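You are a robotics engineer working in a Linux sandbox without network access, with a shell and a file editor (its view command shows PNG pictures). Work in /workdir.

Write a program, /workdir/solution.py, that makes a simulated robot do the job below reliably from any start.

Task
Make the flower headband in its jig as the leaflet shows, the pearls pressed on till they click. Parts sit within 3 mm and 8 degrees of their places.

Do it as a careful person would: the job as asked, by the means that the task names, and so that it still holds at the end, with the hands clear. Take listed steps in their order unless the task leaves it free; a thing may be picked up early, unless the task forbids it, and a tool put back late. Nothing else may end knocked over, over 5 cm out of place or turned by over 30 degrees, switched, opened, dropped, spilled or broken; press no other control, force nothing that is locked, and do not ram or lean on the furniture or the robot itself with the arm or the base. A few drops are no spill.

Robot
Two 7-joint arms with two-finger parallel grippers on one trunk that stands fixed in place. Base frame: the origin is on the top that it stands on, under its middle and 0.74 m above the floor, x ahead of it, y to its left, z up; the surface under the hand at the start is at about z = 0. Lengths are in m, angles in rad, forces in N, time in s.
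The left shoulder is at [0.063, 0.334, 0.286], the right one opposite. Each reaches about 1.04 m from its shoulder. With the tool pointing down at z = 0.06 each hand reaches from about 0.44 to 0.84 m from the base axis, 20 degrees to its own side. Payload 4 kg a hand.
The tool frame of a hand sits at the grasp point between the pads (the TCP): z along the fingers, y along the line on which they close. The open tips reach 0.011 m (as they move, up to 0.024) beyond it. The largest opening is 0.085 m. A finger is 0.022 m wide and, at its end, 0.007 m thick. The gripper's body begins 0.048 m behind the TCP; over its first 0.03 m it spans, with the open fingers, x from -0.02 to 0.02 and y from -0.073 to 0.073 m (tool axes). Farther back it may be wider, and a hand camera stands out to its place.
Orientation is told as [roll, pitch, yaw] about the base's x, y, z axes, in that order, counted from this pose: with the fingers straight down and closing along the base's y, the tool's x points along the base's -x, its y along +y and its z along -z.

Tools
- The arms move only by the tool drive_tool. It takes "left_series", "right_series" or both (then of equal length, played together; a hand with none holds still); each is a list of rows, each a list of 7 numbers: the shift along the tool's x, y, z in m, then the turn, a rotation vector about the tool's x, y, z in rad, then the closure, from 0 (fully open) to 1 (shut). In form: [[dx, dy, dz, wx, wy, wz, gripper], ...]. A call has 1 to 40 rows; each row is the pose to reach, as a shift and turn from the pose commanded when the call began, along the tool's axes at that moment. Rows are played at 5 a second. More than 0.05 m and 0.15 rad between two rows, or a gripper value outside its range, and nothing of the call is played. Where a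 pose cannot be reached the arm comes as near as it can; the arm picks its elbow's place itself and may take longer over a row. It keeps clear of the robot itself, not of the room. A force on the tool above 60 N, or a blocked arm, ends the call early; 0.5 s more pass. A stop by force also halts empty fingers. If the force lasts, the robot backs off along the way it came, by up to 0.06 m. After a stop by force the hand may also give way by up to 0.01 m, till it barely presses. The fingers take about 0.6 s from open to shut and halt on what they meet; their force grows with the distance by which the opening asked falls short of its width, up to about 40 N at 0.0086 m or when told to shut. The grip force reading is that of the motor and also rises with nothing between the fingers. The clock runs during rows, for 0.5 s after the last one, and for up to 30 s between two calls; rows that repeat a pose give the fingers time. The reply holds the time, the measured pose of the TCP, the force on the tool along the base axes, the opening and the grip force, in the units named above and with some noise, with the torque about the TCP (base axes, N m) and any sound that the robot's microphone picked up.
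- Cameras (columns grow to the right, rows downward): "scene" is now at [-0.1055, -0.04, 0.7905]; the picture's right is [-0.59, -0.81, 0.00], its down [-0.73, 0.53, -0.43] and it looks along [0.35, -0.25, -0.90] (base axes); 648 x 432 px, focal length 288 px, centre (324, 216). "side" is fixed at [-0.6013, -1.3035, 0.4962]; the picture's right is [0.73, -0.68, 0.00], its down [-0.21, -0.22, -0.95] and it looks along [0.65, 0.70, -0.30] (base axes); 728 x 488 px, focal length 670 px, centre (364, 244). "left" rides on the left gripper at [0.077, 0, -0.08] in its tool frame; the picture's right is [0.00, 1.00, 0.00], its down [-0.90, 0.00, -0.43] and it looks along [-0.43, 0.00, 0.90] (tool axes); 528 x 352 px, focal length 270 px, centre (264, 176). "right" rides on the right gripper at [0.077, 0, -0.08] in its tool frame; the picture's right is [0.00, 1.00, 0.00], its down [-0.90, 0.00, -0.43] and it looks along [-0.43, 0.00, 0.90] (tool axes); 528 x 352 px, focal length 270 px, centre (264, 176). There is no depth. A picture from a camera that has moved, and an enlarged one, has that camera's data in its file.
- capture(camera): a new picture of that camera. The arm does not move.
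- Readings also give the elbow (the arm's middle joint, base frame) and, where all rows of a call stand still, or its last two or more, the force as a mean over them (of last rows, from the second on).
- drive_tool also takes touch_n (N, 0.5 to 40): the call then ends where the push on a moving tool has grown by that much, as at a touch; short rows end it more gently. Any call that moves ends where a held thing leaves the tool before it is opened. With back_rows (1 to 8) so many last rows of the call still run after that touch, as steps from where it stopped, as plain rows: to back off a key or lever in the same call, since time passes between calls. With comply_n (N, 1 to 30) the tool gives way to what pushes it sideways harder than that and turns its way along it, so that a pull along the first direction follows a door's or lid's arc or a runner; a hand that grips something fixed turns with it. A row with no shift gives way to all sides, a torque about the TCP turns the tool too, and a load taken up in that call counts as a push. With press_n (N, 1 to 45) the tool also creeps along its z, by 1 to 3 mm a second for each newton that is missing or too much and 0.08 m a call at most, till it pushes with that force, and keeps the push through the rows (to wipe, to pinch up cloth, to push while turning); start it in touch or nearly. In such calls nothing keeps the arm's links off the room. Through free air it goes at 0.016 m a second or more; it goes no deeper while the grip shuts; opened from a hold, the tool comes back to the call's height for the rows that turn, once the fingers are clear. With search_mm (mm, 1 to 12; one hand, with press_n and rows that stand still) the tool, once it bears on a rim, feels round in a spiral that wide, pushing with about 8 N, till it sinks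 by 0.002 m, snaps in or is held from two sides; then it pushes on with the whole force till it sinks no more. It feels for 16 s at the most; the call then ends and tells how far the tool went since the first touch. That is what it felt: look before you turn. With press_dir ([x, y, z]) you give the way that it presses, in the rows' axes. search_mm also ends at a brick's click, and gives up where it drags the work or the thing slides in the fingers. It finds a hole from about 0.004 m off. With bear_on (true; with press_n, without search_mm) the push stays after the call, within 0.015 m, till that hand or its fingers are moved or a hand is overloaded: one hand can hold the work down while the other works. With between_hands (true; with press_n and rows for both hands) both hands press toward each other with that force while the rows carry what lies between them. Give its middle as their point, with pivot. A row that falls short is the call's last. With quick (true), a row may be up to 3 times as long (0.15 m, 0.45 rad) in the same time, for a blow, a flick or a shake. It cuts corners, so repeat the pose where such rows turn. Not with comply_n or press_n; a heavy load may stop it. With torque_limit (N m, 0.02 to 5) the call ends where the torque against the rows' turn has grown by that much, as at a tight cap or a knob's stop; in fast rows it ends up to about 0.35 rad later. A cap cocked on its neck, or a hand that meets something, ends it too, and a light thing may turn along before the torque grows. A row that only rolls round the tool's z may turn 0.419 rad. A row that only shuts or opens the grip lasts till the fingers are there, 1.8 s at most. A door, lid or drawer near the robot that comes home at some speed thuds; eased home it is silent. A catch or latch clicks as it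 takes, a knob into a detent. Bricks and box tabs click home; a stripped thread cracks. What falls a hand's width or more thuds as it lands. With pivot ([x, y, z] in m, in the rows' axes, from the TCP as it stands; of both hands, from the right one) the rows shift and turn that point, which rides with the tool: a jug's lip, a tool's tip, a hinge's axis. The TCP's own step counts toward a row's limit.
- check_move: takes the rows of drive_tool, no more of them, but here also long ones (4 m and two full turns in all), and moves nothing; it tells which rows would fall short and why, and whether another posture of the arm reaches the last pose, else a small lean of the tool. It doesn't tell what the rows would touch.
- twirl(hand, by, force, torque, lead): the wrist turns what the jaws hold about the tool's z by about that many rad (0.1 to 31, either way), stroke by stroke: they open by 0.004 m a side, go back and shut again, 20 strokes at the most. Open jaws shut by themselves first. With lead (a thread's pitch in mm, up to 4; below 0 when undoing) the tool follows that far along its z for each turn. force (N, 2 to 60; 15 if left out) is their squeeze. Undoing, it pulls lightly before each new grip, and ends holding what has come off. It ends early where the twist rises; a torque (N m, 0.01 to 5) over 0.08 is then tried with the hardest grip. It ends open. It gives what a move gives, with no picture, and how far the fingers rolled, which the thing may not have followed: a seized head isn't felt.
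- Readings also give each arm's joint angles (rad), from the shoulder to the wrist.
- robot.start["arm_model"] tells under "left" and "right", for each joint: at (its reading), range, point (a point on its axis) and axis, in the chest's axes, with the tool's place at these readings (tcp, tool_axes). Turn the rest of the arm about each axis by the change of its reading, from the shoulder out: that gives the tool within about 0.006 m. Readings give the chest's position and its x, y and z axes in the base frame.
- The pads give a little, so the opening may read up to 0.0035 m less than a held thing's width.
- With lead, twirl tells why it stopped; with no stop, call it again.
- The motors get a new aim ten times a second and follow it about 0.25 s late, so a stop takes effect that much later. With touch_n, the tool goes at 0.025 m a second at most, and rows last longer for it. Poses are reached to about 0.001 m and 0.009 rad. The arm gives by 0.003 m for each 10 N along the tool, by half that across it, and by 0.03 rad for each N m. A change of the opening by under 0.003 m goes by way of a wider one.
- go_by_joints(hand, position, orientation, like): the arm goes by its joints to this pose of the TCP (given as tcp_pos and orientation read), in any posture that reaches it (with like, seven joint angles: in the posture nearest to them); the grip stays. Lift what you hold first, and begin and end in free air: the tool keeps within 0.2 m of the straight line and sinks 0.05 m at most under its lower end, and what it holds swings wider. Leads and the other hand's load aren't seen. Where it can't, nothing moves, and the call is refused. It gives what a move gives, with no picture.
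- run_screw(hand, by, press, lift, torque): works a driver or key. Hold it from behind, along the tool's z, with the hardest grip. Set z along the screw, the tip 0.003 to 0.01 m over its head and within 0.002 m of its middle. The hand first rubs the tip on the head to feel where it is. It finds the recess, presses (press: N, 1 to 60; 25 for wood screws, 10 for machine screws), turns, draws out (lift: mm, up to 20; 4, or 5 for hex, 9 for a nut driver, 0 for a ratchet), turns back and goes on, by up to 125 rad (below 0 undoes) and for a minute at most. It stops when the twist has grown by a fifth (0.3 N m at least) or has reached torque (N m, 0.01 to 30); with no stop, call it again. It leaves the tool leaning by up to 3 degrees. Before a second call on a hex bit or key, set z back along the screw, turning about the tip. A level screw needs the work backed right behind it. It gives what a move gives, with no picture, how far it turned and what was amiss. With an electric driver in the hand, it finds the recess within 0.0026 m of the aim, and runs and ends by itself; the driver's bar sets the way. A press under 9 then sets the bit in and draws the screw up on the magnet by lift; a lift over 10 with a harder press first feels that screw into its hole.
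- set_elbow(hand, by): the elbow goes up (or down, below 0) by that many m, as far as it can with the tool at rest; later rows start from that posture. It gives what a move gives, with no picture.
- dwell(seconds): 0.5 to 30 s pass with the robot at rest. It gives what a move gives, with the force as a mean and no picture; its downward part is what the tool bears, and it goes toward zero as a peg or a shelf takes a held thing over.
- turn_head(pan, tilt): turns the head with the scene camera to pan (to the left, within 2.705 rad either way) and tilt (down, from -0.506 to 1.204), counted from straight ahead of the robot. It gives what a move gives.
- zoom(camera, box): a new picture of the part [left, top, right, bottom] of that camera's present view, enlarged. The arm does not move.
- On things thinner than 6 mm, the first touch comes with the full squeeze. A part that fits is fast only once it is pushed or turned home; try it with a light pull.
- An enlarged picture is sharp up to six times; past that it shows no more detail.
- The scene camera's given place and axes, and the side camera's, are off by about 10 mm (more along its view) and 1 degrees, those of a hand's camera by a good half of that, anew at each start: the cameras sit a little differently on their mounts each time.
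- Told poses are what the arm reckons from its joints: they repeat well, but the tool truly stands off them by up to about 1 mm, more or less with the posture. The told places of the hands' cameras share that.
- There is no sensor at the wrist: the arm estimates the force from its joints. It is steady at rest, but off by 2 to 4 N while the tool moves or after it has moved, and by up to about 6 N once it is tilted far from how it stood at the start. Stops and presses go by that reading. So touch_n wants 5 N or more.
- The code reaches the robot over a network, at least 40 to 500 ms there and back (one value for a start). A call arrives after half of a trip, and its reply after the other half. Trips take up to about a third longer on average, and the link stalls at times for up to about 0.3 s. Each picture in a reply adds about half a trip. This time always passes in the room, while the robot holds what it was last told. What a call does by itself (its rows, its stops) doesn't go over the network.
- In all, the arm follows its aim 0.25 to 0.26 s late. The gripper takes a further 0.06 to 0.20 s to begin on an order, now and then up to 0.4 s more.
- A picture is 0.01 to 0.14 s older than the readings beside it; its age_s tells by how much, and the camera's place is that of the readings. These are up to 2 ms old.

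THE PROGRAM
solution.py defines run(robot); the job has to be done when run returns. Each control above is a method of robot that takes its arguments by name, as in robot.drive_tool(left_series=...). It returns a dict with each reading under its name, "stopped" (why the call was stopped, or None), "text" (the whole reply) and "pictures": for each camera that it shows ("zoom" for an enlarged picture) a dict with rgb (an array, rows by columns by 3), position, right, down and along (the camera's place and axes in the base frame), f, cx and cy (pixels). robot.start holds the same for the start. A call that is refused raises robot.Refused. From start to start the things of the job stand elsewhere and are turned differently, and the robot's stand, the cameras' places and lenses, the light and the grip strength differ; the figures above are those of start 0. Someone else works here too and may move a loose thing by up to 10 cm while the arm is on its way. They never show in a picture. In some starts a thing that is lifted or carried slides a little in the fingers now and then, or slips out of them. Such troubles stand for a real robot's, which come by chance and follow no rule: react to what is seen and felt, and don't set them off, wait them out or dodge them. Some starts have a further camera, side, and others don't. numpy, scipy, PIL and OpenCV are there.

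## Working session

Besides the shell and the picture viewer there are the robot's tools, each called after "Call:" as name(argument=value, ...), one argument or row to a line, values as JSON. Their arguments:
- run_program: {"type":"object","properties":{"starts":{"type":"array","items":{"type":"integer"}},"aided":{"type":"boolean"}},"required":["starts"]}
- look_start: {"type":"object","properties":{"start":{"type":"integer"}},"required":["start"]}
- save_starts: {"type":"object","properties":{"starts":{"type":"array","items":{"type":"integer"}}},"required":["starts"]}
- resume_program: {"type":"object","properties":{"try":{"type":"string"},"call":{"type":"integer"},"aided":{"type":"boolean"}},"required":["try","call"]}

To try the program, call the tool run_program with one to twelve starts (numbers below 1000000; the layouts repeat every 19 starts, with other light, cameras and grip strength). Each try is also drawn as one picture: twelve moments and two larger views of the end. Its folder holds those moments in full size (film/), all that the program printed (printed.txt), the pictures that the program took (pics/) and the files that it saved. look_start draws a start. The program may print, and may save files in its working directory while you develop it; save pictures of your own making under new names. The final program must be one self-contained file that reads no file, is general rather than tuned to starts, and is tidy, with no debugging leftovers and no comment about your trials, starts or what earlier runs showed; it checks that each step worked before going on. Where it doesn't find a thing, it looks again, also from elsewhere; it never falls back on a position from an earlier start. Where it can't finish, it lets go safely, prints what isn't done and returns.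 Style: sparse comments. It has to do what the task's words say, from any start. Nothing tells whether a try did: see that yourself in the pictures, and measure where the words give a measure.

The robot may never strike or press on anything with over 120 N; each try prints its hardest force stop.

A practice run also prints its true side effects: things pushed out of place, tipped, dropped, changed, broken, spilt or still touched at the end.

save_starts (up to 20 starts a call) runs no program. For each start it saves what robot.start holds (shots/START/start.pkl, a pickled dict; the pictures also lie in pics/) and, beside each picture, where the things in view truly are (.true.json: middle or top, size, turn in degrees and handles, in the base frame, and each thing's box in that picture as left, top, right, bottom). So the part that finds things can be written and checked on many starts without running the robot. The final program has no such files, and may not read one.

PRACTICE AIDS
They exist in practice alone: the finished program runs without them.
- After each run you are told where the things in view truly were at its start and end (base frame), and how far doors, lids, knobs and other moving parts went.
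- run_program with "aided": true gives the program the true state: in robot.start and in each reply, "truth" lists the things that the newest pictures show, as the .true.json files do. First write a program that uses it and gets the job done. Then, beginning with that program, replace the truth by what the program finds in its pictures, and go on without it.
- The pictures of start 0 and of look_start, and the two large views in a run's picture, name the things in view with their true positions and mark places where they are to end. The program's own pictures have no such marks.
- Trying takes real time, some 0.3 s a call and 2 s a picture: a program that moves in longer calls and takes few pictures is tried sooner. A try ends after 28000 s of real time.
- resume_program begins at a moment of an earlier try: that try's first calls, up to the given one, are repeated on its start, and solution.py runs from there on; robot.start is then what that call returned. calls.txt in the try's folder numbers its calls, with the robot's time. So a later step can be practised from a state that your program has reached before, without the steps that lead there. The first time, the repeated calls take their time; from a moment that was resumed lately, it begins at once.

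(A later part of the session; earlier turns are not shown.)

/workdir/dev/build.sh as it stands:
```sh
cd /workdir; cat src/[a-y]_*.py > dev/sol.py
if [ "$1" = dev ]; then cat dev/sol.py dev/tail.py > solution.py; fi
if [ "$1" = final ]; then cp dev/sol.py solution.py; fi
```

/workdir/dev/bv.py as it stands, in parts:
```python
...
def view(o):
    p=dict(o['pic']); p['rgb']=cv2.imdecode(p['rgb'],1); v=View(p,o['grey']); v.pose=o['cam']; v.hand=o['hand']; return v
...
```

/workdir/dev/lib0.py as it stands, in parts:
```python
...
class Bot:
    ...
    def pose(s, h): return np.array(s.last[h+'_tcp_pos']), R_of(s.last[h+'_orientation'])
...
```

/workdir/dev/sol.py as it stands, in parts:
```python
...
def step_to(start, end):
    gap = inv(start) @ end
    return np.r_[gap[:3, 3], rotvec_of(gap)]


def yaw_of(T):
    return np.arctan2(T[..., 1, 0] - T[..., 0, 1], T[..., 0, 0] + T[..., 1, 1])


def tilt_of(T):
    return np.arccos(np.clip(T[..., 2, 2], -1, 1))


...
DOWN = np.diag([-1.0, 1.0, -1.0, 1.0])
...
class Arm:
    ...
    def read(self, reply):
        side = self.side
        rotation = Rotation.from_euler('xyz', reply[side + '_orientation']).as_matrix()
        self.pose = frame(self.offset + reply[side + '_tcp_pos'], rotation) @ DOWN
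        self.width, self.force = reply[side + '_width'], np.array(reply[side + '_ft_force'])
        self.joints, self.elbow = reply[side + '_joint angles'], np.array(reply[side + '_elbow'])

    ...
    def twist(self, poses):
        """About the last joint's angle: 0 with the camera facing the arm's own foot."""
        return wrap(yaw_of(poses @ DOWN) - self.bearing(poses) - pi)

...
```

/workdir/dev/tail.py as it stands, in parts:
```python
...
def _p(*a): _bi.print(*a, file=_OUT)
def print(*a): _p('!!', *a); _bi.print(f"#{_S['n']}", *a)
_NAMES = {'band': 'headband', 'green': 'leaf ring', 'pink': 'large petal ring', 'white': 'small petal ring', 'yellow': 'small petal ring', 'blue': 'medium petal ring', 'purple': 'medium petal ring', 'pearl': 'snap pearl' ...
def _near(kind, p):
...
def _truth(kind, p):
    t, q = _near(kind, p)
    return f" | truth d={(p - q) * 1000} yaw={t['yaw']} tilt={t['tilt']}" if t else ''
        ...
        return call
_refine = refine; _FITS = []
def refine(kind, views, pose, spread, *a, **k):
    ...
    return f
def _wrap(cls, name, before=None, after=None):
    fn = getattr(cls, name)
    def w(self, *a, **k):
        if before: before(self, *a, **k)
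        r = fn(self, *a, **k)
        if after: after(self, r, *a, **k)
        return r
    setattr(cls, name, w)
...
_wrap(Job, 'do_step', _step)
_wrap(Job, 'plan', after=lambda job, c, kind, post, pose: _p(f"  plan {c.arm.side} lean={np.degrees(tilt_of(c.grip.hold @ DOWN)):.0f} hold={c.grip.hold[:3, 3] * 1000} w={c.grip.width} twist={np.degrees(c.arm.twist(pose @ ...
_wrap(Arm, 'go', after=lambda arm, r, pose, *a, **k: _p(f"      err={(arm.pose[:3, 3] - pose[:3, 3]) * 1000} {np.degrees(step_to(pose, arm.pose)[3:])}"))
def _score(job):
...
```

```bash
cd /workdir && sed -n 1,270p src/f_job.py
```

```text
# ---------------------------------------------------------------- the job

Placed = namedtuple('Placed', 'kind post place')
SIGHTS = [(0.27, (0, -0.2)), (0.21, (0.4, -0.28)), (0.28, (-0.4, -0.05)),
          (0.19, (0, -0.22)), (0.27, (0.35, 0)), (0.21, (-0.4, -0.28))]
SPARE_SPOT = np.array([-0.008, 0, 0])
TIP_OVER = deg(55)


def resting(kind, pose):
    """The pose set level on the table, a board or a pedestal, if it is that near one."""
    for height in np.array([0, BOARD_TOP, PEDESTAL]) + foot_of(kind):
        if abs(pose[2, 3] - height) < 0.002 and tilt_of(pose) < 0.03:
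            return frame([*pose[:2, 3], height], yaw=yaw_of(pose))
    return pose


def carrying(kind, pose):
    return frame([*pose[:2, 3], CARRY_Z + foot_of(kind) - 0.02 * (kind == 'band')], pose[:3, :3])


def sits_right(kind, off):
    """Whether a part with this pose in the frame of its place is well within what the job allows."""
    if kind == 'band':
        marks = np.array([post_foot(post) for post in POSTS] + [(-ARC_R, 0, 0)])
        return norm(apply(off, marks) - marks).max() < 0.0015
    return abs(off[2, 3]) < 0.0025 and (kind == 'pearl' or (tilt_of(off) < deg(6) and abs(yaw_of(off)) < deg(4)))


class Job:
    def __init__(self, robot):
        self.robot = robot
        self.arms = [Arm(robot, side) for side in ('left', 'right')]
        self.room = Room(self.arms)
        self.room.pan = robot.start['head pan, tilt'][0]
        self.busy = None
        self.scene = robot.start['pictures']['scene']
        self.scene_grey, self.scene_fix = grey_of(self.scene['rgb']), np.zeros(6)
        self.todo, self.made = [('band', 'jig')] + STEPS, []
        self.leads, self.dismissed = {kind: [] for kind, _ in self.todo}, []
        self.board_yaw = None

    def make(self):
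        self.survey()
        while self.todo:
            self.do_step(*self.todo[0])
            self.todo.pop(0)
        self.check_all()

    def survey(self):
        self.find_jig()
        for arm in self.arms:
            self.park(arm)
        whole, tiles = self.scene_view(), list(self.scene_tiles())
        seen = self.find_jig(whole)
        for arm in sorted(self.arms, key=lambda arm: -norm(arm.shoulder - seen[:3, 3])):
            self.calibrate(arm)
        if not self.able_arms():
            raise Trouble('neither hand got a good look at the jig')
        self.scene_fix = step_to(whole.told, self.room.jig @ inv(seen) @ whole.told)
        for view, centre in tiles:
            view.pose = nudged(view.told, self.scene_fix)
            self.note(view, centre, 0.25)

    def able_arms(self):
        return [arm for arm in self.arms if arm.jig is not None]

    # ---- getting about

    def travel(self, arm, pose, band=None):
        if self.busy not in (None, arm):
            self.park(self.busy)
        self.busy = arm
        spheres = hand_spheres(max(arm.opening, arm.width), band)
        for route in self.room.routes(arm, arm.aim, pose, spheres, arm.present_twist())[:5]:
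            if arm.can_follow(route):
                if not arm.drive(route + [pose]):
                    raise Trouble(f'the {arm.side} hand was stopped on its way')
                return True
        return False

    def park(self, arm):
        self.busy = None
        twist = np.clip(arm.present_twist(), -1.2, 1.2)
        for bearing in arm.outward * deg([110, 80, 50, 20, -10, -25, -40]):
            pose = pointing([*(arm.shoulder + 0.29 * heading(bearing))[:2], PARK_Z], bearing + twist + pi)
            if self.room.clearance(pose[None], hand_spheres(FULL_OPENING))[0] > 0.03 and self.travel(arm, pose):
                break
        self.busy = None

    def go_see(self, arm, target, distance, **wishes):
        arm.opening = FULL_OPENING
        return any(self.travel(arm, pose) for _, pose in self.room.viewpoints(arm, target, distance, **wishes)[:8])

    # ---- the jig and the cameras

    def scene_view(self, centre=None):
        if centre is not None:
            self.room.pan = float(np.arctan2(centre[1], centre[0]))
            self.robot.turn_head(pan=self.room.pan, tilt=float(min(np.arctan2(0.79, norm(centre[:2]) + 0.1), 1.2)))
        self.scene = self.robot.capture(camera='scene')['pictures']['scene']
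        return View(self.scene, self.scene_grey, self.scene_fix)

    def scene_tiles(self):
        for y in (-0.3, 0, 0.3):
            centre = apply(self.room.jig, [-0.02, y, 0])
            view = View(self.scene, self.scene_grey, self.scene_fix)
            if not view.inside(view.project(centre), 70):
                view = self.scene_view(centre)
            picture = self.robot.zoom(camera='scene', box=zoom_box(self.scene, view.pose, centre, 0.24))['pictures']['zoom']
            yield View(picture, self.scene_grey, self.scene_fix), centre

    def jig_views(self, first):
        yield first or View(self.scene, self.scene_grey)
        for arm in self.arms:
            bearing = arm.bearing(arm.aim)
            self.travel(arm, pointing([*(arm.shoulder + 0.29 * heading(bearing))[:2], PARK_Z], bearing + pi))
            self.busy = None
        for y in (0, -0.4, 0.4):
            yield self.scene_view(np.array([0.3, y, 0]))
        for arm in self.arms:
            yield arm.look()

    def find_jig(self, first=None):
        for view in self.jig_views(first):
            for _, jig in spot_jig(view, (0.3, 0), 0.8):
                score, leaflet = spot_leaflet(view, jig)
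                if score > 0.5:
                    self.room.jig, self.room.leaflet = jig, leaflet
                    return jig
        raise Trouble('the jig and its leaflet were not found')

    def calibrate(self, arm):
        """Finds where the arm's camera really sits, from views of the jig's white line all round."""
        jig, views = self.room.jig, []
        if norm((jig[:3, 3] - arm.shoulder)[:2]) > 0.8:
            return
        for twist, (distance, sight) in zip(np.copysign(1, arm.present_twist()) * np.linspace(2.1, -2.1, 6), SIGHTS):
            if not self.go_see(arm, jig[:3, 3], distance, sight=sight, twist=twist):
                continue
            if not views:
                view = arm.look()
                found = [pose for _, pose in spot_jig(view, jig[:3, 3], 0.16) if abs(yaw_of(inv(jig) @ pose)) < 0.3]
                if not found:
                    continue
                jig = found[0]
            views.append(arm.look(jig[:3, 3], 0.11))
            fit = refine('arc', views, jig, [0.02, 0.02, 0, 0, 0, 0], 0.012, fix=arm.fix)
            jig, arm.fix = fit.pose, fit.fix
        if len(views) < 3:
            return
        yaw = yaw_of(refine('plate', views, jig, [0.002, 0.002, 0, 0, 0, 0.1], 0.008, least=0.003).pose)
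        fit = refine('arc', views, frame(jig[:3, 3], yaw=yaw), [0.02, 0.02, 0, 0, 0, 0], 0.002, fix=arm.fix)
        if fit.share > 0.5:
            arm.jig, arm.fix = fit.pose, fit.fix
            self.room.leaflet = fit.pose @ inv(self.room.jig) @ self.room.leaflet
            self.room.jig = fit.pose

    # ---- finding the parts

    def spot(self, kind, view, centre, half):
        leaflet = self.room.leaflet
        if kind == 'band':
            found = spot_band(view, centre, half, 0.004, leaflet)
        elif kind == 'pearl':
            found = spot_pearls(view, centre, half, PEDESTAL, leaflet)
        else:
            found = spot_rings(view, kind, centre, half, PEDESTAL - 0.003, leaflet)
        known = [point for other, point in self.dismissed if other == kind]
        known += [(self.room.jig @ part.place)[:3, 3] for part in self.made if part.kind == kind]
        return [(score, pose) for score, pose in found
                if np.all(abs(apply(inv(self.room.jig), pose[:3, 3])[:2] - (-0.04, 0)) < (0.3, 0.56))
                and all(norm(view.at_height(pose[:3, 3], point[2]) - point) > 0.012 for point in known)]

    def note(self, view, centre, half):
        """Keeps what the view shows of the parts still wanted; a hand's view counts for more than the head's."""
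        for kind in {kind for kind, _ in self.todo}:
            for score, pose in self.spot(kind, view, centre, half):
                self.add_lead(kind, score + (view.hand is not None), pose)

    def drop_leads(self, kind, pose):
        near = [lead for lead in self.leads[kind] if norm((lead[1] - pose)[:2, 3]) < 0.02]
        self.leads[kind] = [lead for lead in self.leads[kind] if all(lead is not other for other in near)]
        return near

    def add_lead(self, kind, score, pose):
        best = max([(score, pose)] + self.drop_leads(kind, pose), key=lambda lead: lead[0])
        self.leads[kind] = sorted(self.leads[kind] + [best], key=lambda lead: -lead[0])

    def wider_looks(self):
        if self.busy is not None:
            self.park(self.busy)
        self.scene_view()
        for view, centre in self.scene_tiles():
            self.note(view, centre, 0.25)
        yield
        self.dismissed = []
        for y, x in itertools.product((0, -0.2, 0.2, -0.4, 0.4), (-0.12, 0.08)):
            centre = apply(self.room.jig, [x, y, 0])
            for arm in sorted(self.able_arms(), key=lambda arm: abs(norm((centre - arm.shoulder)[:2]) - 0.42)):
                if self.go_see(arm, centre, 0.3, sight=(0, -0.15)):
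                    self.note(arm.look(), centre, 0.22)
                    break
            yield

    def locate(self, kind, post):
        """Follows the leads, and looks ever more widely, till a hand's camera has measured such a part."""
        for _ in itertools.chain([None], self.wider_looks()):
            for _ in range(6):
                pose = self.inspect(kind, post, self.leads[kind].pop(0)[1]) if self.leads[kind] else None
                if pose is not None:
                    return pose
        raise Trouble(f'no {kind} part was found')

    def inspect(self, kind, post, rough):
        options = self.room.choices(self.able_arms(), kind, rough, grips_for(kind, 0), self.goals(kind, post), [], self.busy)
        for arm in dict.fromkeys([choice.arm for _, choice in options[:1]] + self.able_arms()):
            if self.go_see(arm, rough[:3, 3], 0.3 if kind == 'band' else 0.21, sight=(0, -0.25)):
                break
        else:
            return None
        whole = arm.look()
        self.note(whole, rough[:3, 3], 0.16)
        near = [pose for _, pose in self.spot(kind, whole, rough[:3, 3], 0.2 if kind == 'band' else 0.14)]
        for guess in sorted(near, key=lambda pose: norm((pose - rough)[:2, 3]))[:3]:
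            self.drop_leads(kind, guess)
            view = arm.look(guess[:3, 3], radius_of(kind) + 0.012)
            pose = self.measure(kind, view, guess, 0.005 if kind == 'band' else 0.003, depth=0.015)
            if kind == 'pearl' and (pose is None or not self.on_pedestal(kind, pose)):
                pose = self.study_pearl(arm, view, guess)
            if pose is not None:
                return self.squared(kind, resting(kind, pose))
            self.dismissed.append((kind, guess[:3, 3]))
        return None

    def study_pearl(self, arm, view, guess):
        """Measures a pearl that may lie any way up, from two more sides."""
        views, centres = [], []
        for sight in (None, (0.4, -0.25), (-0.4, -0.25)):
            if sight is not None:
                if not self.go_see(arm, guess[:3, 3], 0.18, sight=sight):
                    continue
                view = arm.look(guess[:3, 3], 0.025)
            spread = [0.015] * 3 + [0] * 3
            guess = refine('pearl', [view], guess, spread, 0.007 if views else 0.003, least=0.002).pose
            fit = refine('ball', [view], guess, spread, 0, least=0.0015)
            if not views and fit.share < 0.4:
                return None
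            views.append(view)
            centres.append(fit.pose[:3, 3])
        if len(views) < 2:
            return None
        pose = frame(np.mean(centres, 0), pearl_posture(views, centres))
        fits = [refine('pearl', [view], pose, spread, 0.004, shaded=True) for view in views]
        pose = refine('pearl', views, pose, spread, 0.004, shaded=True).pose
        # A bead of another size seems nearer or farther in each view than the views agree on.
        if np.mean([fit.share for fit in fits]) < 0.7 or np.mean([norm((fit.pose - pose)[:3, 3]) for fit in fits]) > 0.007:
            return None
        return frame(pose[:3, 3]) if tilt_of(pose) < deg(30) else pose

    def measure(self, kind, view, pose, reach, also_covered=(), **options):
        covered = [(centre, radius + 0.001) for centre, radius in self.discs() if centre[2] > pose[2, 3] + foot_of(kind) + 0.003]
        return measure(kind, view, pose, reach, covered + list(also_covered), **options)

    # ---- what goes where

    def on_pedestal(self, kind, pose):
        return abs(pose[2, 3] - foot_of(kind) - PEDESTAL) < 0.003 and norm((pose - self.room.jig)[:2, 3]) > 0.12
```

```bash
cd /workdir && sed -n 270,531p src/f_job.py
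```

```text
        return abs(pose[2, 3] - foot_of(kind) - PEDESTAL) < 0.003 and norm((pose - self.room.jig)[:2, 3]) > 0.12

    def squared(self, kind, pose):
        """Rings are held in line with the way they lay on their board: turns the frame to that petal."""
        if kind not in RINGS:
            return pose
        if self.board_yaw is None:
            self.board_yaw = yaw_of(pose)
        turns = like_turns(kind)
        return pose @ frame(yaw=turns[np.argmin(abs(wrap(yaw_of(pose) + turns - self.board_yaw, FLATS)))])

    def goals(self, kind, post):
        if kind == 'band':
            return [self.room.jig]
        layer = sum(part.post == post for part in self.made)
        seat = post_foot(post) + UP * (BAND_H + RING_H * layer + foot_of(kind))
        return [self.room.jig @ frame(seat, yaw=PETAL_YAW + a) for a in like_turns(kind)]

    def discs(self):
        return [(apply(self.room.jig, place[:3, 3]) + UP * foot_of(kind), radius_of(kind)) for kind, _, place in self.made[1:]]

    def plan(self, kind, pose, goals, grips=None):
        grips = grips or grips_for(kind, PEDESTAL - BOARD_TOP if self.on_pedestal(kind, pose) else 0)
        tried = []
        for _, (arm, grip, goal) in self.room.choices(self.able_arms(), kind, pose, grips, goals, self.discs(), self.busy):
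            pick, put = pose @ grip.hold, goal @ grip.hold
            if sum(other is arm for other, _, _ in tried) >= 15 or any(
                    other is arm and norm(step_to(a, pick)) + norm(step_to(b, put)) < 0.3 for other, a, b in tried):
                continue
            tried.append((arm, pick, put))
            if self.busy not in (None, arm):
                self.park(self.busy)
            there = self.room.routes(arm, arm.aim, shifted(pick, UP * HOVER), hand_spheres(grip.gape), arm.present_twist())
            high, over = carrying(kind, pose) @ grip.hold, carrying(kind, goal) @ grip.hold
            back = self.room.routes(arm, high, over, hand_spheres(grip.width, inv(grip.hold) if kind == 'band' else None))
            if there and back and arm.can_follow(there[0] + [pick, pick, high] + back[0] + [put, put]):
                return arm, grip, inv(self.room.jig) @ goal
        raise Trouble('no hand can take it to its place')

    # ---- one step

    def do_step(self, kind, post):
        self.room.failed = []
        for _ in range(10):
            pose = self.locate(kind, post)
            try:
                if kind == 'pearl' and tilt_of(pose) > deg(30):
                    self.stand_up(pose)
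                    continue
                arm, grip, place = self.plan(kind, pose, self.goals(kind, post))
                self.pick(kind, arm, grip, pose)
                pose = arm.jig @ place
                if kind == 'band':
                    self.seat_band(arm)
                else:
                    self.thread(kind, post, arm, pose)
                if kind != 'pearl':
                    self.straighten(Placed(kind, post, place))
                self.made.append(Placed(kind, post, place))
                return
            except (Trouble, self.robot.Refused) as trouble:
                print(f'{kind} ({post}): {trouble}; looking again')
                self.recover(kind, pose)
        raise Trouble(f'the {kind} part would not go on')

    def recover(self, kind, pose):
        """Frees the hand, notes where to look for the part, and looks over what is already made."""
        left = self.free_hand(kind)
        pose = pose if left is None else left
        self.dismissed = []
        self.add_lead(kind, 9, frame([*pose[:2, 3], min(pose[2, 3], PEDESTAL)], yaw=yaw_of(pose)))
        if self.busy is not None and norm((pose - self.room.jig)[:2, 3]) < 0.15:
            with suppress(Trouble):
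                self.check_all()

    def free_hand(self, kind):
        """Sets down what the hand holds and draws back; tells where it had the part last."""
        arm, left = self.busy, None
        if arm is not None and arm.held is not None:
            with suppress(Trouble):
                if arm.is_holding():
                    self.set_down(kind, arm)
            left = arm.pose @ arm.held
            arm.let_go()
        if arm is not None and arm.aim[2, 3] < 0.1:
            arm.rise(HOVER)
        return left

    def set_down(self, kind, arm):
        """Lowers what the hand holds till it rests; over the jig, in the free middle of the band."""
        part = arm.pose @ arm.held
        if kind != 'band' and norm((part - arm.jig)[:2, 3]) < 0.15:
            arm.go(carrying(kind, part) @ inv(arm.held), 0.01)
            part = frame(apply(arm.jig, SPARE_SPOT), part[:3, :3])
            arm.go(carrying(kind, part) @ inv(arm.held), 0.02)
        arm.rise(foot_of(kind) - (arm.pose @ arm.held)[2, 3], 0.003, touch_n=6)

    def grasp(self, kind, arm, grip, pose):
        arm.opening = grip.gape
        if not self.travel(arm, shifted(pose @ grip.hold, UP * HOVER)):
            raise Trouble('no way to it')
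        pose = self.measure(kind, arm.look(pose[:3, 3], radius_of(kind) + 0.008), pose, 0.003)
        if pose is None:
            raise Trouble('it no longer lies where it did')
        pick = pose @ grip.hold
        self.room.failed.append(pick)
        if not (arm.go(shifted(pick, UP * 0.03), 0.02) and arm.go(shifted(pick, UP * 0.018), 0.01)
                and arm.go(pick, 0.004, touch_n=8)):
            raise Trouble('the fingers met something')
        off = step_to(arm.pose, pick)
        arm.take(grip._replace(hold=grip.hold @ frame([-off[0], 0, -off[2]])))
        self.room.failed.pop()

    def pick(self, kind, arm, grip, pose):
        self.grasp(kind, arm, grip, pose)
        arm.rise(0.008, 0.004)
        arm.go(carrying(kind, arm.aim @ arm.held) @ inv(arm.held), 0.015)

    def look_in_hand(self, kind, arm, view=None):
        """Measures how the part has slid or turned in the fingers."""
        view = view or arm.look((arm.pose @ arm.held)[:3, 3], radius_of(kind) + 0.012)
        pose = self.measure(kind, view, arm.pose @ arm.held, 0.006)
        if pose is not None:
            arm.held = inv(arm.pose) @ pose

    def seat_band(self, arm):
        if not self.travel(arm, carrying('band', arm.jig) @ inv(arm.held), band=arm.held):
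            raise Trouble('no way to the jig')
        self.look_in_hand('band', arm)
        seat = arm.jig @ inv(arm.held)
        for height in (0.028, 0.018):
            arm.go(shifted(seat, UP * height), 0.01)
        arm.go(shifted(seat, UP * 0.0005), 0.002, touch_n=7)
        arm.let_go()
        arm.rise(HOVER)

    def post_shift(self, arm, post, view, hand_disc):
        """How far the post stands off its place, judged by the ring or the pad round it."""
        kind, _, place = [part for part in self.made if part.post in (post, 'jig')][-1]
        pose = self.measure(kind, view, arm.jig @ place, 0.004, [hand_disc], depth=0.002)
        if pose is None:
            raise Trouble('its post is not to be seen')
        foot = apply(inv(place), post_foot(post) + UP * place[2, 3])
        return (apply(pose, foot) - apply(arm.jig @ place, foot)) * (1, 1, 0)

    def thread(self, kind, post, arm, goal):
        over = carrying(kind, goal) @ inv(arm.held)
        if not (self.travel(arm, shifted(over, 0.022 * heading(yaw_of(over @ DOWN)))) or self.travel(arm, over)):
            raise Trouble('no way to its post')
        lookout, foot = arm.aim, goal[2, 3] - foot_of(kind)
        tip = JIG_TOP + POSTS[post][1] - foot
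        arm.heard = ''
        for feel in (False, True, True):
            view = arm.look((goal + arm.pose @ arm.held)[:3, 3] / 2, 0.042)
            self.look_in_hand(kind, arm, view)
            shift = self.post_shift(arm, post, view, ((arm.pose @ arm.held)[:3, 3], radius_of(kind) + 0.002))
            seat = shifted(goal, shift) @ inv(arm.held)
            fingertips = apply(seat, [(side * FINGER_HALF, 0, tip_reach(arm.width)) for side in (1, -1)])
            low = max(foot - fingertips[:, 2].min() + 0.001, 0.001)
            if low > tip - 0.001:
                raise Trouble('it has slid too far up the fingers')
            for height in (0.013, 0.008, 0.003):
                arm.go(shifted(seat, UP * (tip + height)), 0.015)
            arm.go(shifted(seat, UP * low), 0.0015, touch_n=10)
            threaded = seat[2, 3] + max(tip - 0.0025, low + 0.0008)
            if feel and arm.pose[2, 3] > threaded:
                arm.drive([arm.aim] * 2, press_n=8, search_mm=4)
            if arm.pose[2, 3] < threaded:
                break
            arm.go(shifted(seat, UP * (tip + 0.013)), 0.005)
            arm.go(lookout, 0.015)
        else:
            raise Trouble('it would not go onto its post')
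        # The band has play in the jig: the part on the post draws it back to its place.
        arm.go(shifted(arm.aim, UP * max(seat[2, 3] + low - arm.aim[2, 3], 0) - shift), 0.001)
        if kind == 'pearl':
            self.click(arm, goal)
        arm.let_go()
        arm.rise(HOVER)

    def click(self, arm, goal):
        """Presses the pearl home, taking a fresh grip if the fingers were in the way."""
        for _ in range(3):
            if 'snap' not in arm.heard:
                arm.rise((goal - arm.aim @ arm.held)[2, 3] - 0.005, 0.0015, touch_n=14)
            if 'snap' in arm.heard:
                arm.rise((goal - arm.aim @ arm.held)[2, 3])
                return
            arm.let_go()
            arm.go(shifted(goal, UP * 0.001) @ arm.grip.hold, 0.002)
            arm.take(arm.grip)
        arm.let_go()
        raise Trouble('it did not click')

    def stand_up(self, pose):
        """Lays a fallen pearl in the middle of the band, tipping it toward upright on the way."""
        lying = frame(pose[:3, 3], yaw=np.arctan2(-pose[1, 2], -pose[0, 2]))
        spots = [self.room.jig @ frame(SPARE_SPOT + UP * PEARL_R, yaw=a) for a in like_turns('pearl')]
        # The pearl sits in the corner of the fingertips that goes down as the tool leans.
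        hold = pointing(np.zeros(3), 0) @ frame([FINGER_HALF - 0.0045, 0, 0.0045 - tip_reach(2 * PEARL_R)])
        corner = Grip(hold, 2 * PEARL_R, 2 * PEARL_R + 0.012, -0.003, 0)
        choice = None
        if all(norm((T - pose)[:2, 3]) > 0.02 for T in self.room.failed):
            with suppress(Trouble):
                choice = self.plan('pearl', lying, [spot @ frame(rotation=turn([0, TIP_OVER, 0])) for spot in spots], [corner])
        arm, grip, place = choice or self.plan('pearl', lying, spots)
        self.pick('pearl', arm, grip._replace(hold=inv(pose) @ lying @ grip.hold), pose)
        goal = arm.jig @ place
        if not self.travel(arm, carrying('pearl', goal) @ grip.hold):
            raise Trouble('no way to the jig')
        arm.go(shifted(goal, UP * 0.012) @ grip.hold, 0.015)
        arm.go(shifted(goal, UP * -0.001) @ grip.hold, 0.002, touch_n=6)
        arm.let_go()
        arm.rise(HOVER)
        self.add_lead('pearl', 9, frame(goal[:3, 3]))

    # ---- checking

    def straighten(self, part):
        """Measures a part in its place, and slides or turns it true if need be; tells whether it had to."""
        kind, _, place = part
        for attempt in range(5):
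            arm = self.busy
            if kind == 'band':
                self.go_see(arm, apply(arm.jig, [0.02, 0, 0]), 0.21, sight=(0, -0.25))
            goal = arm.jig @ place
            pose = self.measure(kind, arm.look(apply(goal, [0.01 * (kind == 'band'), 0, 0]), radius_of(kind) + 0.008), goal, 0.004)
            if pose is None or norm((pose - goal)[:3, 3]) > 0.008:
                raise Trouble(f'the {kind} part is not in its place')
            pose = min((pose @ frame(yaw=a) for a in like_turns(kind)), key=lambda T: abs(yaw_of(inv(goal) @ T)))
            if sits_right(kind, inv(goal) @ pose):
                return attempt > 0
            arm, grip, _ = self.plan(kind, pose, [self.room.jig @ place])
            self.grasp(kind, arm, grip, pose)
            if kind != 'band':
                self.look_in_hand(kind, arm)
            arm.go(shifted(arm.jig @ place, UP * 0.0003) @ inv(arm.held), 0.001, touch_n=12)
            arm.let_go()
            arm.rise(HOVER)
        raise Trouble(f'the {kind} part would not sit true')

    def check_all(self):
        try:
            for _ in range(3):
                if not any(self.straighten(part) for part in self.made):
                    return
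        finally:
            if self.busy is not None and self.busy.held is not None:
                self.busy.let_go()
                self.busy.rise(HOVER)


def run(robot):
    job = Job(robot)
    try:
        job.make()
    except (Trouble, robot.Refused) as trouble:
        left = ', '.join(f'{kind} ({post})' for kind, post in job.todo) or 'the last check'
        print(f'Stopped: {trouble}. Not done: {left}')
    with suppress(Trouble, robot.Refused):
        if job.busy is not None:
            job.park(job.busy)
```

```bash
cd /workdir && python3 - <<'E'
s=open('dev/tail.py').read()
a=s.index("_refine = refine; _FITS = []"); b=s.index("def _wrap(")
new='''_refine = refine; _measure = measure; _FITS = []
def _vid(v): return next((i for i, l in list(enumerate(_LOG))[::-1] if np.allclose(l[2]['position'], v.told[:3, 3]) and l[2]['f'] == v.f), None)
def refine(kind, views, pose, spread, *a, **k):
    before = [v.pose.copy() for v in views]
    f = _refine(kind, views, pose, spread, *a, **k); d = step_to(pose, f.pose); who = _sys._getframe(1).f_code.co_name
    _S.setdefault('shares', []).append(round(f.share, 2))
    if who == 'measure': return f
    _FITS.append(dict(kind=kind, who=who, views=[(_vid(v), b, v.hand) for v, b in zip(views, before)], pose=pose, spread=spread, a=a, k=k, out=tuple(f)))
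    _p(f"    fit{len(_FITS) - 1} {who} {kind} x{len(views)} p={f.pose[:3, 3] * 1000} yaw={np.degrees(yaw_of(f.pose)):.1f} d={d[:3] * 1000} {np.degrees(d[3:])} share={f.share:.2f}", f.fix * 1000 if len(f.fix) else '', _truth(kind, f.pose[:3, 3]))
    return f
def measure(kind, view, pose, *a, **k):
    _S['shares'] = []; who = _sys._getframe(2).f_code.co_name
    r = _measure(kind, view, pose, *a, **k); q = pose if r is None else r; d = step_to(pose, q)
    _FITS.append(dict(kind=kind, who=who, views=[(_vid(view), view.pose.copy(), view.hand)], pose=pose, spread=None, a=a, k=k, out=(q, 0 if r is None else 1)))
    _p(f"    fit{len(_FITS) - 1} {who} {kind} {'NONE ' if r is None else ''}p={q[:3, 3] * 1000} yaw={np.degrees(yaw_of(q)):.1f} tilt={np.degrees(tilt_of(q)):.1f} d={d[:3] * 1000} {np.degrees(d[3:])} shares={_S['shares']}", _truth(kind, q[:3, 3]))
    return r
'''
s=s[:a]+new+s[b:]
a=s.index("_wrap(Job, 'plan'"); b=s.index("_wrap(Arm, 'go'")
s=s[:a]+'''_wrap(Job, 'plan', after=lambda job, c, kind, pose, *a: _p(f"  plan {c[0].side} lean={np.degrees(tilt_of(c[1].hold @ DOWN)):.0f} hold={c[1].hold[:3, 3] * 1000} w={c[1].width} twist={np.degrees(c[0].twist(pose @ c[1].hold)):.0f}->{np.degrees(c[0].twist(job.room.jig @ c[2] @ c[1].hold)):.0f}"))
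_wrap(Job, 'straighten', after=lambda job, r, part: r and print('straightened', part.kind, part.post))
'''+s[b:]
s=s.replace("'pearl': 'snap pearl'}","'pearl': 'snap pearl', 'ball': 'snap pearl'}")
open('dev/tail.py','w').write(s)
E
cat dev/dbg.py dev/lg.sh dev/mont.py; sh dev/build.sh dev; python3 -c "import solution"; rm -f log.txt
```

```text
import cv2,numpy as np,pickle
import sol
from sol import *
from mont import mont
def overlay(v,kind,T,k=1.0,covered=()):
    im=np.clip(v.rgb*160,0,255).astype(np.uint8); im=cv2.resize(im,None,fx=k,fy=k,interpolation=cv2.INTER_CUBIC)
    sh=SHAPES[kind]; loc,_,_=sh.outline(apply(inv(T),v.eye)); P=apply(T,loc); ok=v.shows(P)&~hidden_by(P,v.eye,covered)
    for (x,y),o in zip((v.project(P)+.5)*k-.5,ok):
        if abs(x)<5000 and abs(y)<5000: cv2.circle(im,(int(x*16),int(y*16)),14,(0,0,255) if o else (255,160,0),-1,cv2.LINE_AA,4)
    return im
np.set_printoptions(precision=2,suppress=True,linewidth=200)
from mont import load
def views_of(L,n):
    F=L['fits'][n]; out=[]
    for i,pose,hand in F['views']:
        tag,cam,p,x=L['log'][i]
        v=View(p,L['grey'][cam],L['fix'].get(cam,np.zeros(6))); v.hand=hand
        if 'fix' not in F['k']: v.pose=pose
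        out.append(v)
    return out
def show(L,n,k=1.0):
    F=L['fits'][n]; v=views_of(L,n)[-1]; im=overlay(v,F['kind'],F['out'][0],k,F['k'].get('covered',()))
    cv2.putText(im,f"{n} {F['who']} {F['out'][1]:.2f}",(3,18),0,.6,(255,0,0),2); return im
if __name__=='__main__':
    import sys
    ims=[]; cols=3; k=1
    for a in sys.argv[1:]:
        if a[0]=='c': cols=int(a[1:]); continue
        if a[0]=='k': k=float(a[1:]); continue
        r,ns=a.split(':'); L=load(r)
        for n in ns.split(','):
            if n[0]=='p':
                im=L['log'][int(n[1:])][2]['rgb'].copy(); im=cv2.resize(im,(int(528*k),int(352*k))); cv2.putText(im,f"{n} {L['log'][int(n[1:])][0]}",(3,18),0,.6,(255,0,0),2); ims.append(im)
            else: ims.append(show(L,int(n),k))
    mont(ims,'dev/a.png',cols)
# usage: lg.sh run/start from to  (call numbers)
r=${1%/*}; s=${1#*/}
awk -v a=$2 -v b=$3 '/^  #[0-9]+/{n=substr($1,2)+0} n>=a&&n<=b' runs/$(printf %03d $r)_start$s/log.txt | sed -E 's/ q=\[[^]]*\] el=\[[^]]*\]//; s/ +/ /g; s/the force on the tool changed by as much as was asked; the commanded pose now lies on the line.*/TOUCH/; s/-0\. /0 /g' | cut -c1-${4:-210}
import sys,pickle,cv2,numpy as np
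def mont(ims,out,cols=3,size=None):
    size=size or ims[0].shape[1::-1]
    ims=[cv2.resize(np.ascontiguousarray(i),size,interpolation=cv2.INTER_AREA) for i in ims]
    while len(ims)%cols: ims.append(ims[0]*0)
    cv2.imwrite(out,np.vstack([np.hstack(ims[i:i+cols]) for i in range(0,len(ims),cols)])[:,:,::-1])
def load(run):
    import glob
    r,*st=str(run).split('/')
    d=glob.glob(f'runs/{int(r):03d}_start'+(st[0] if st else '*'))[0]
    L=pickle.load(open(d+'/log.pkl','rb'))
    for l in L['log']: l[2]['rgb']=cv2.imdecode(l[2]['rgb'],1)
    return L
if __name__=='__main__':
    L=load(sys.argv[1])['log']
    idx=eval(sys.argv[2]) if len(sys.argv)>2 else range(len(L))
    ims=[]
    for i in idx:
        im=L[i][2]['rgb'].copy(); cv2.putText(im,f'{i} {L[i][0]}',(3,18),0,.6,(255,0,0),2); ims.append(im)
    mont(ims,'dev/a.png',int(sys.argv[3]) if len(sys.argv)>3 else 3, eval(sys.argv[4]) if len(sys.argv)>4 else None)
```

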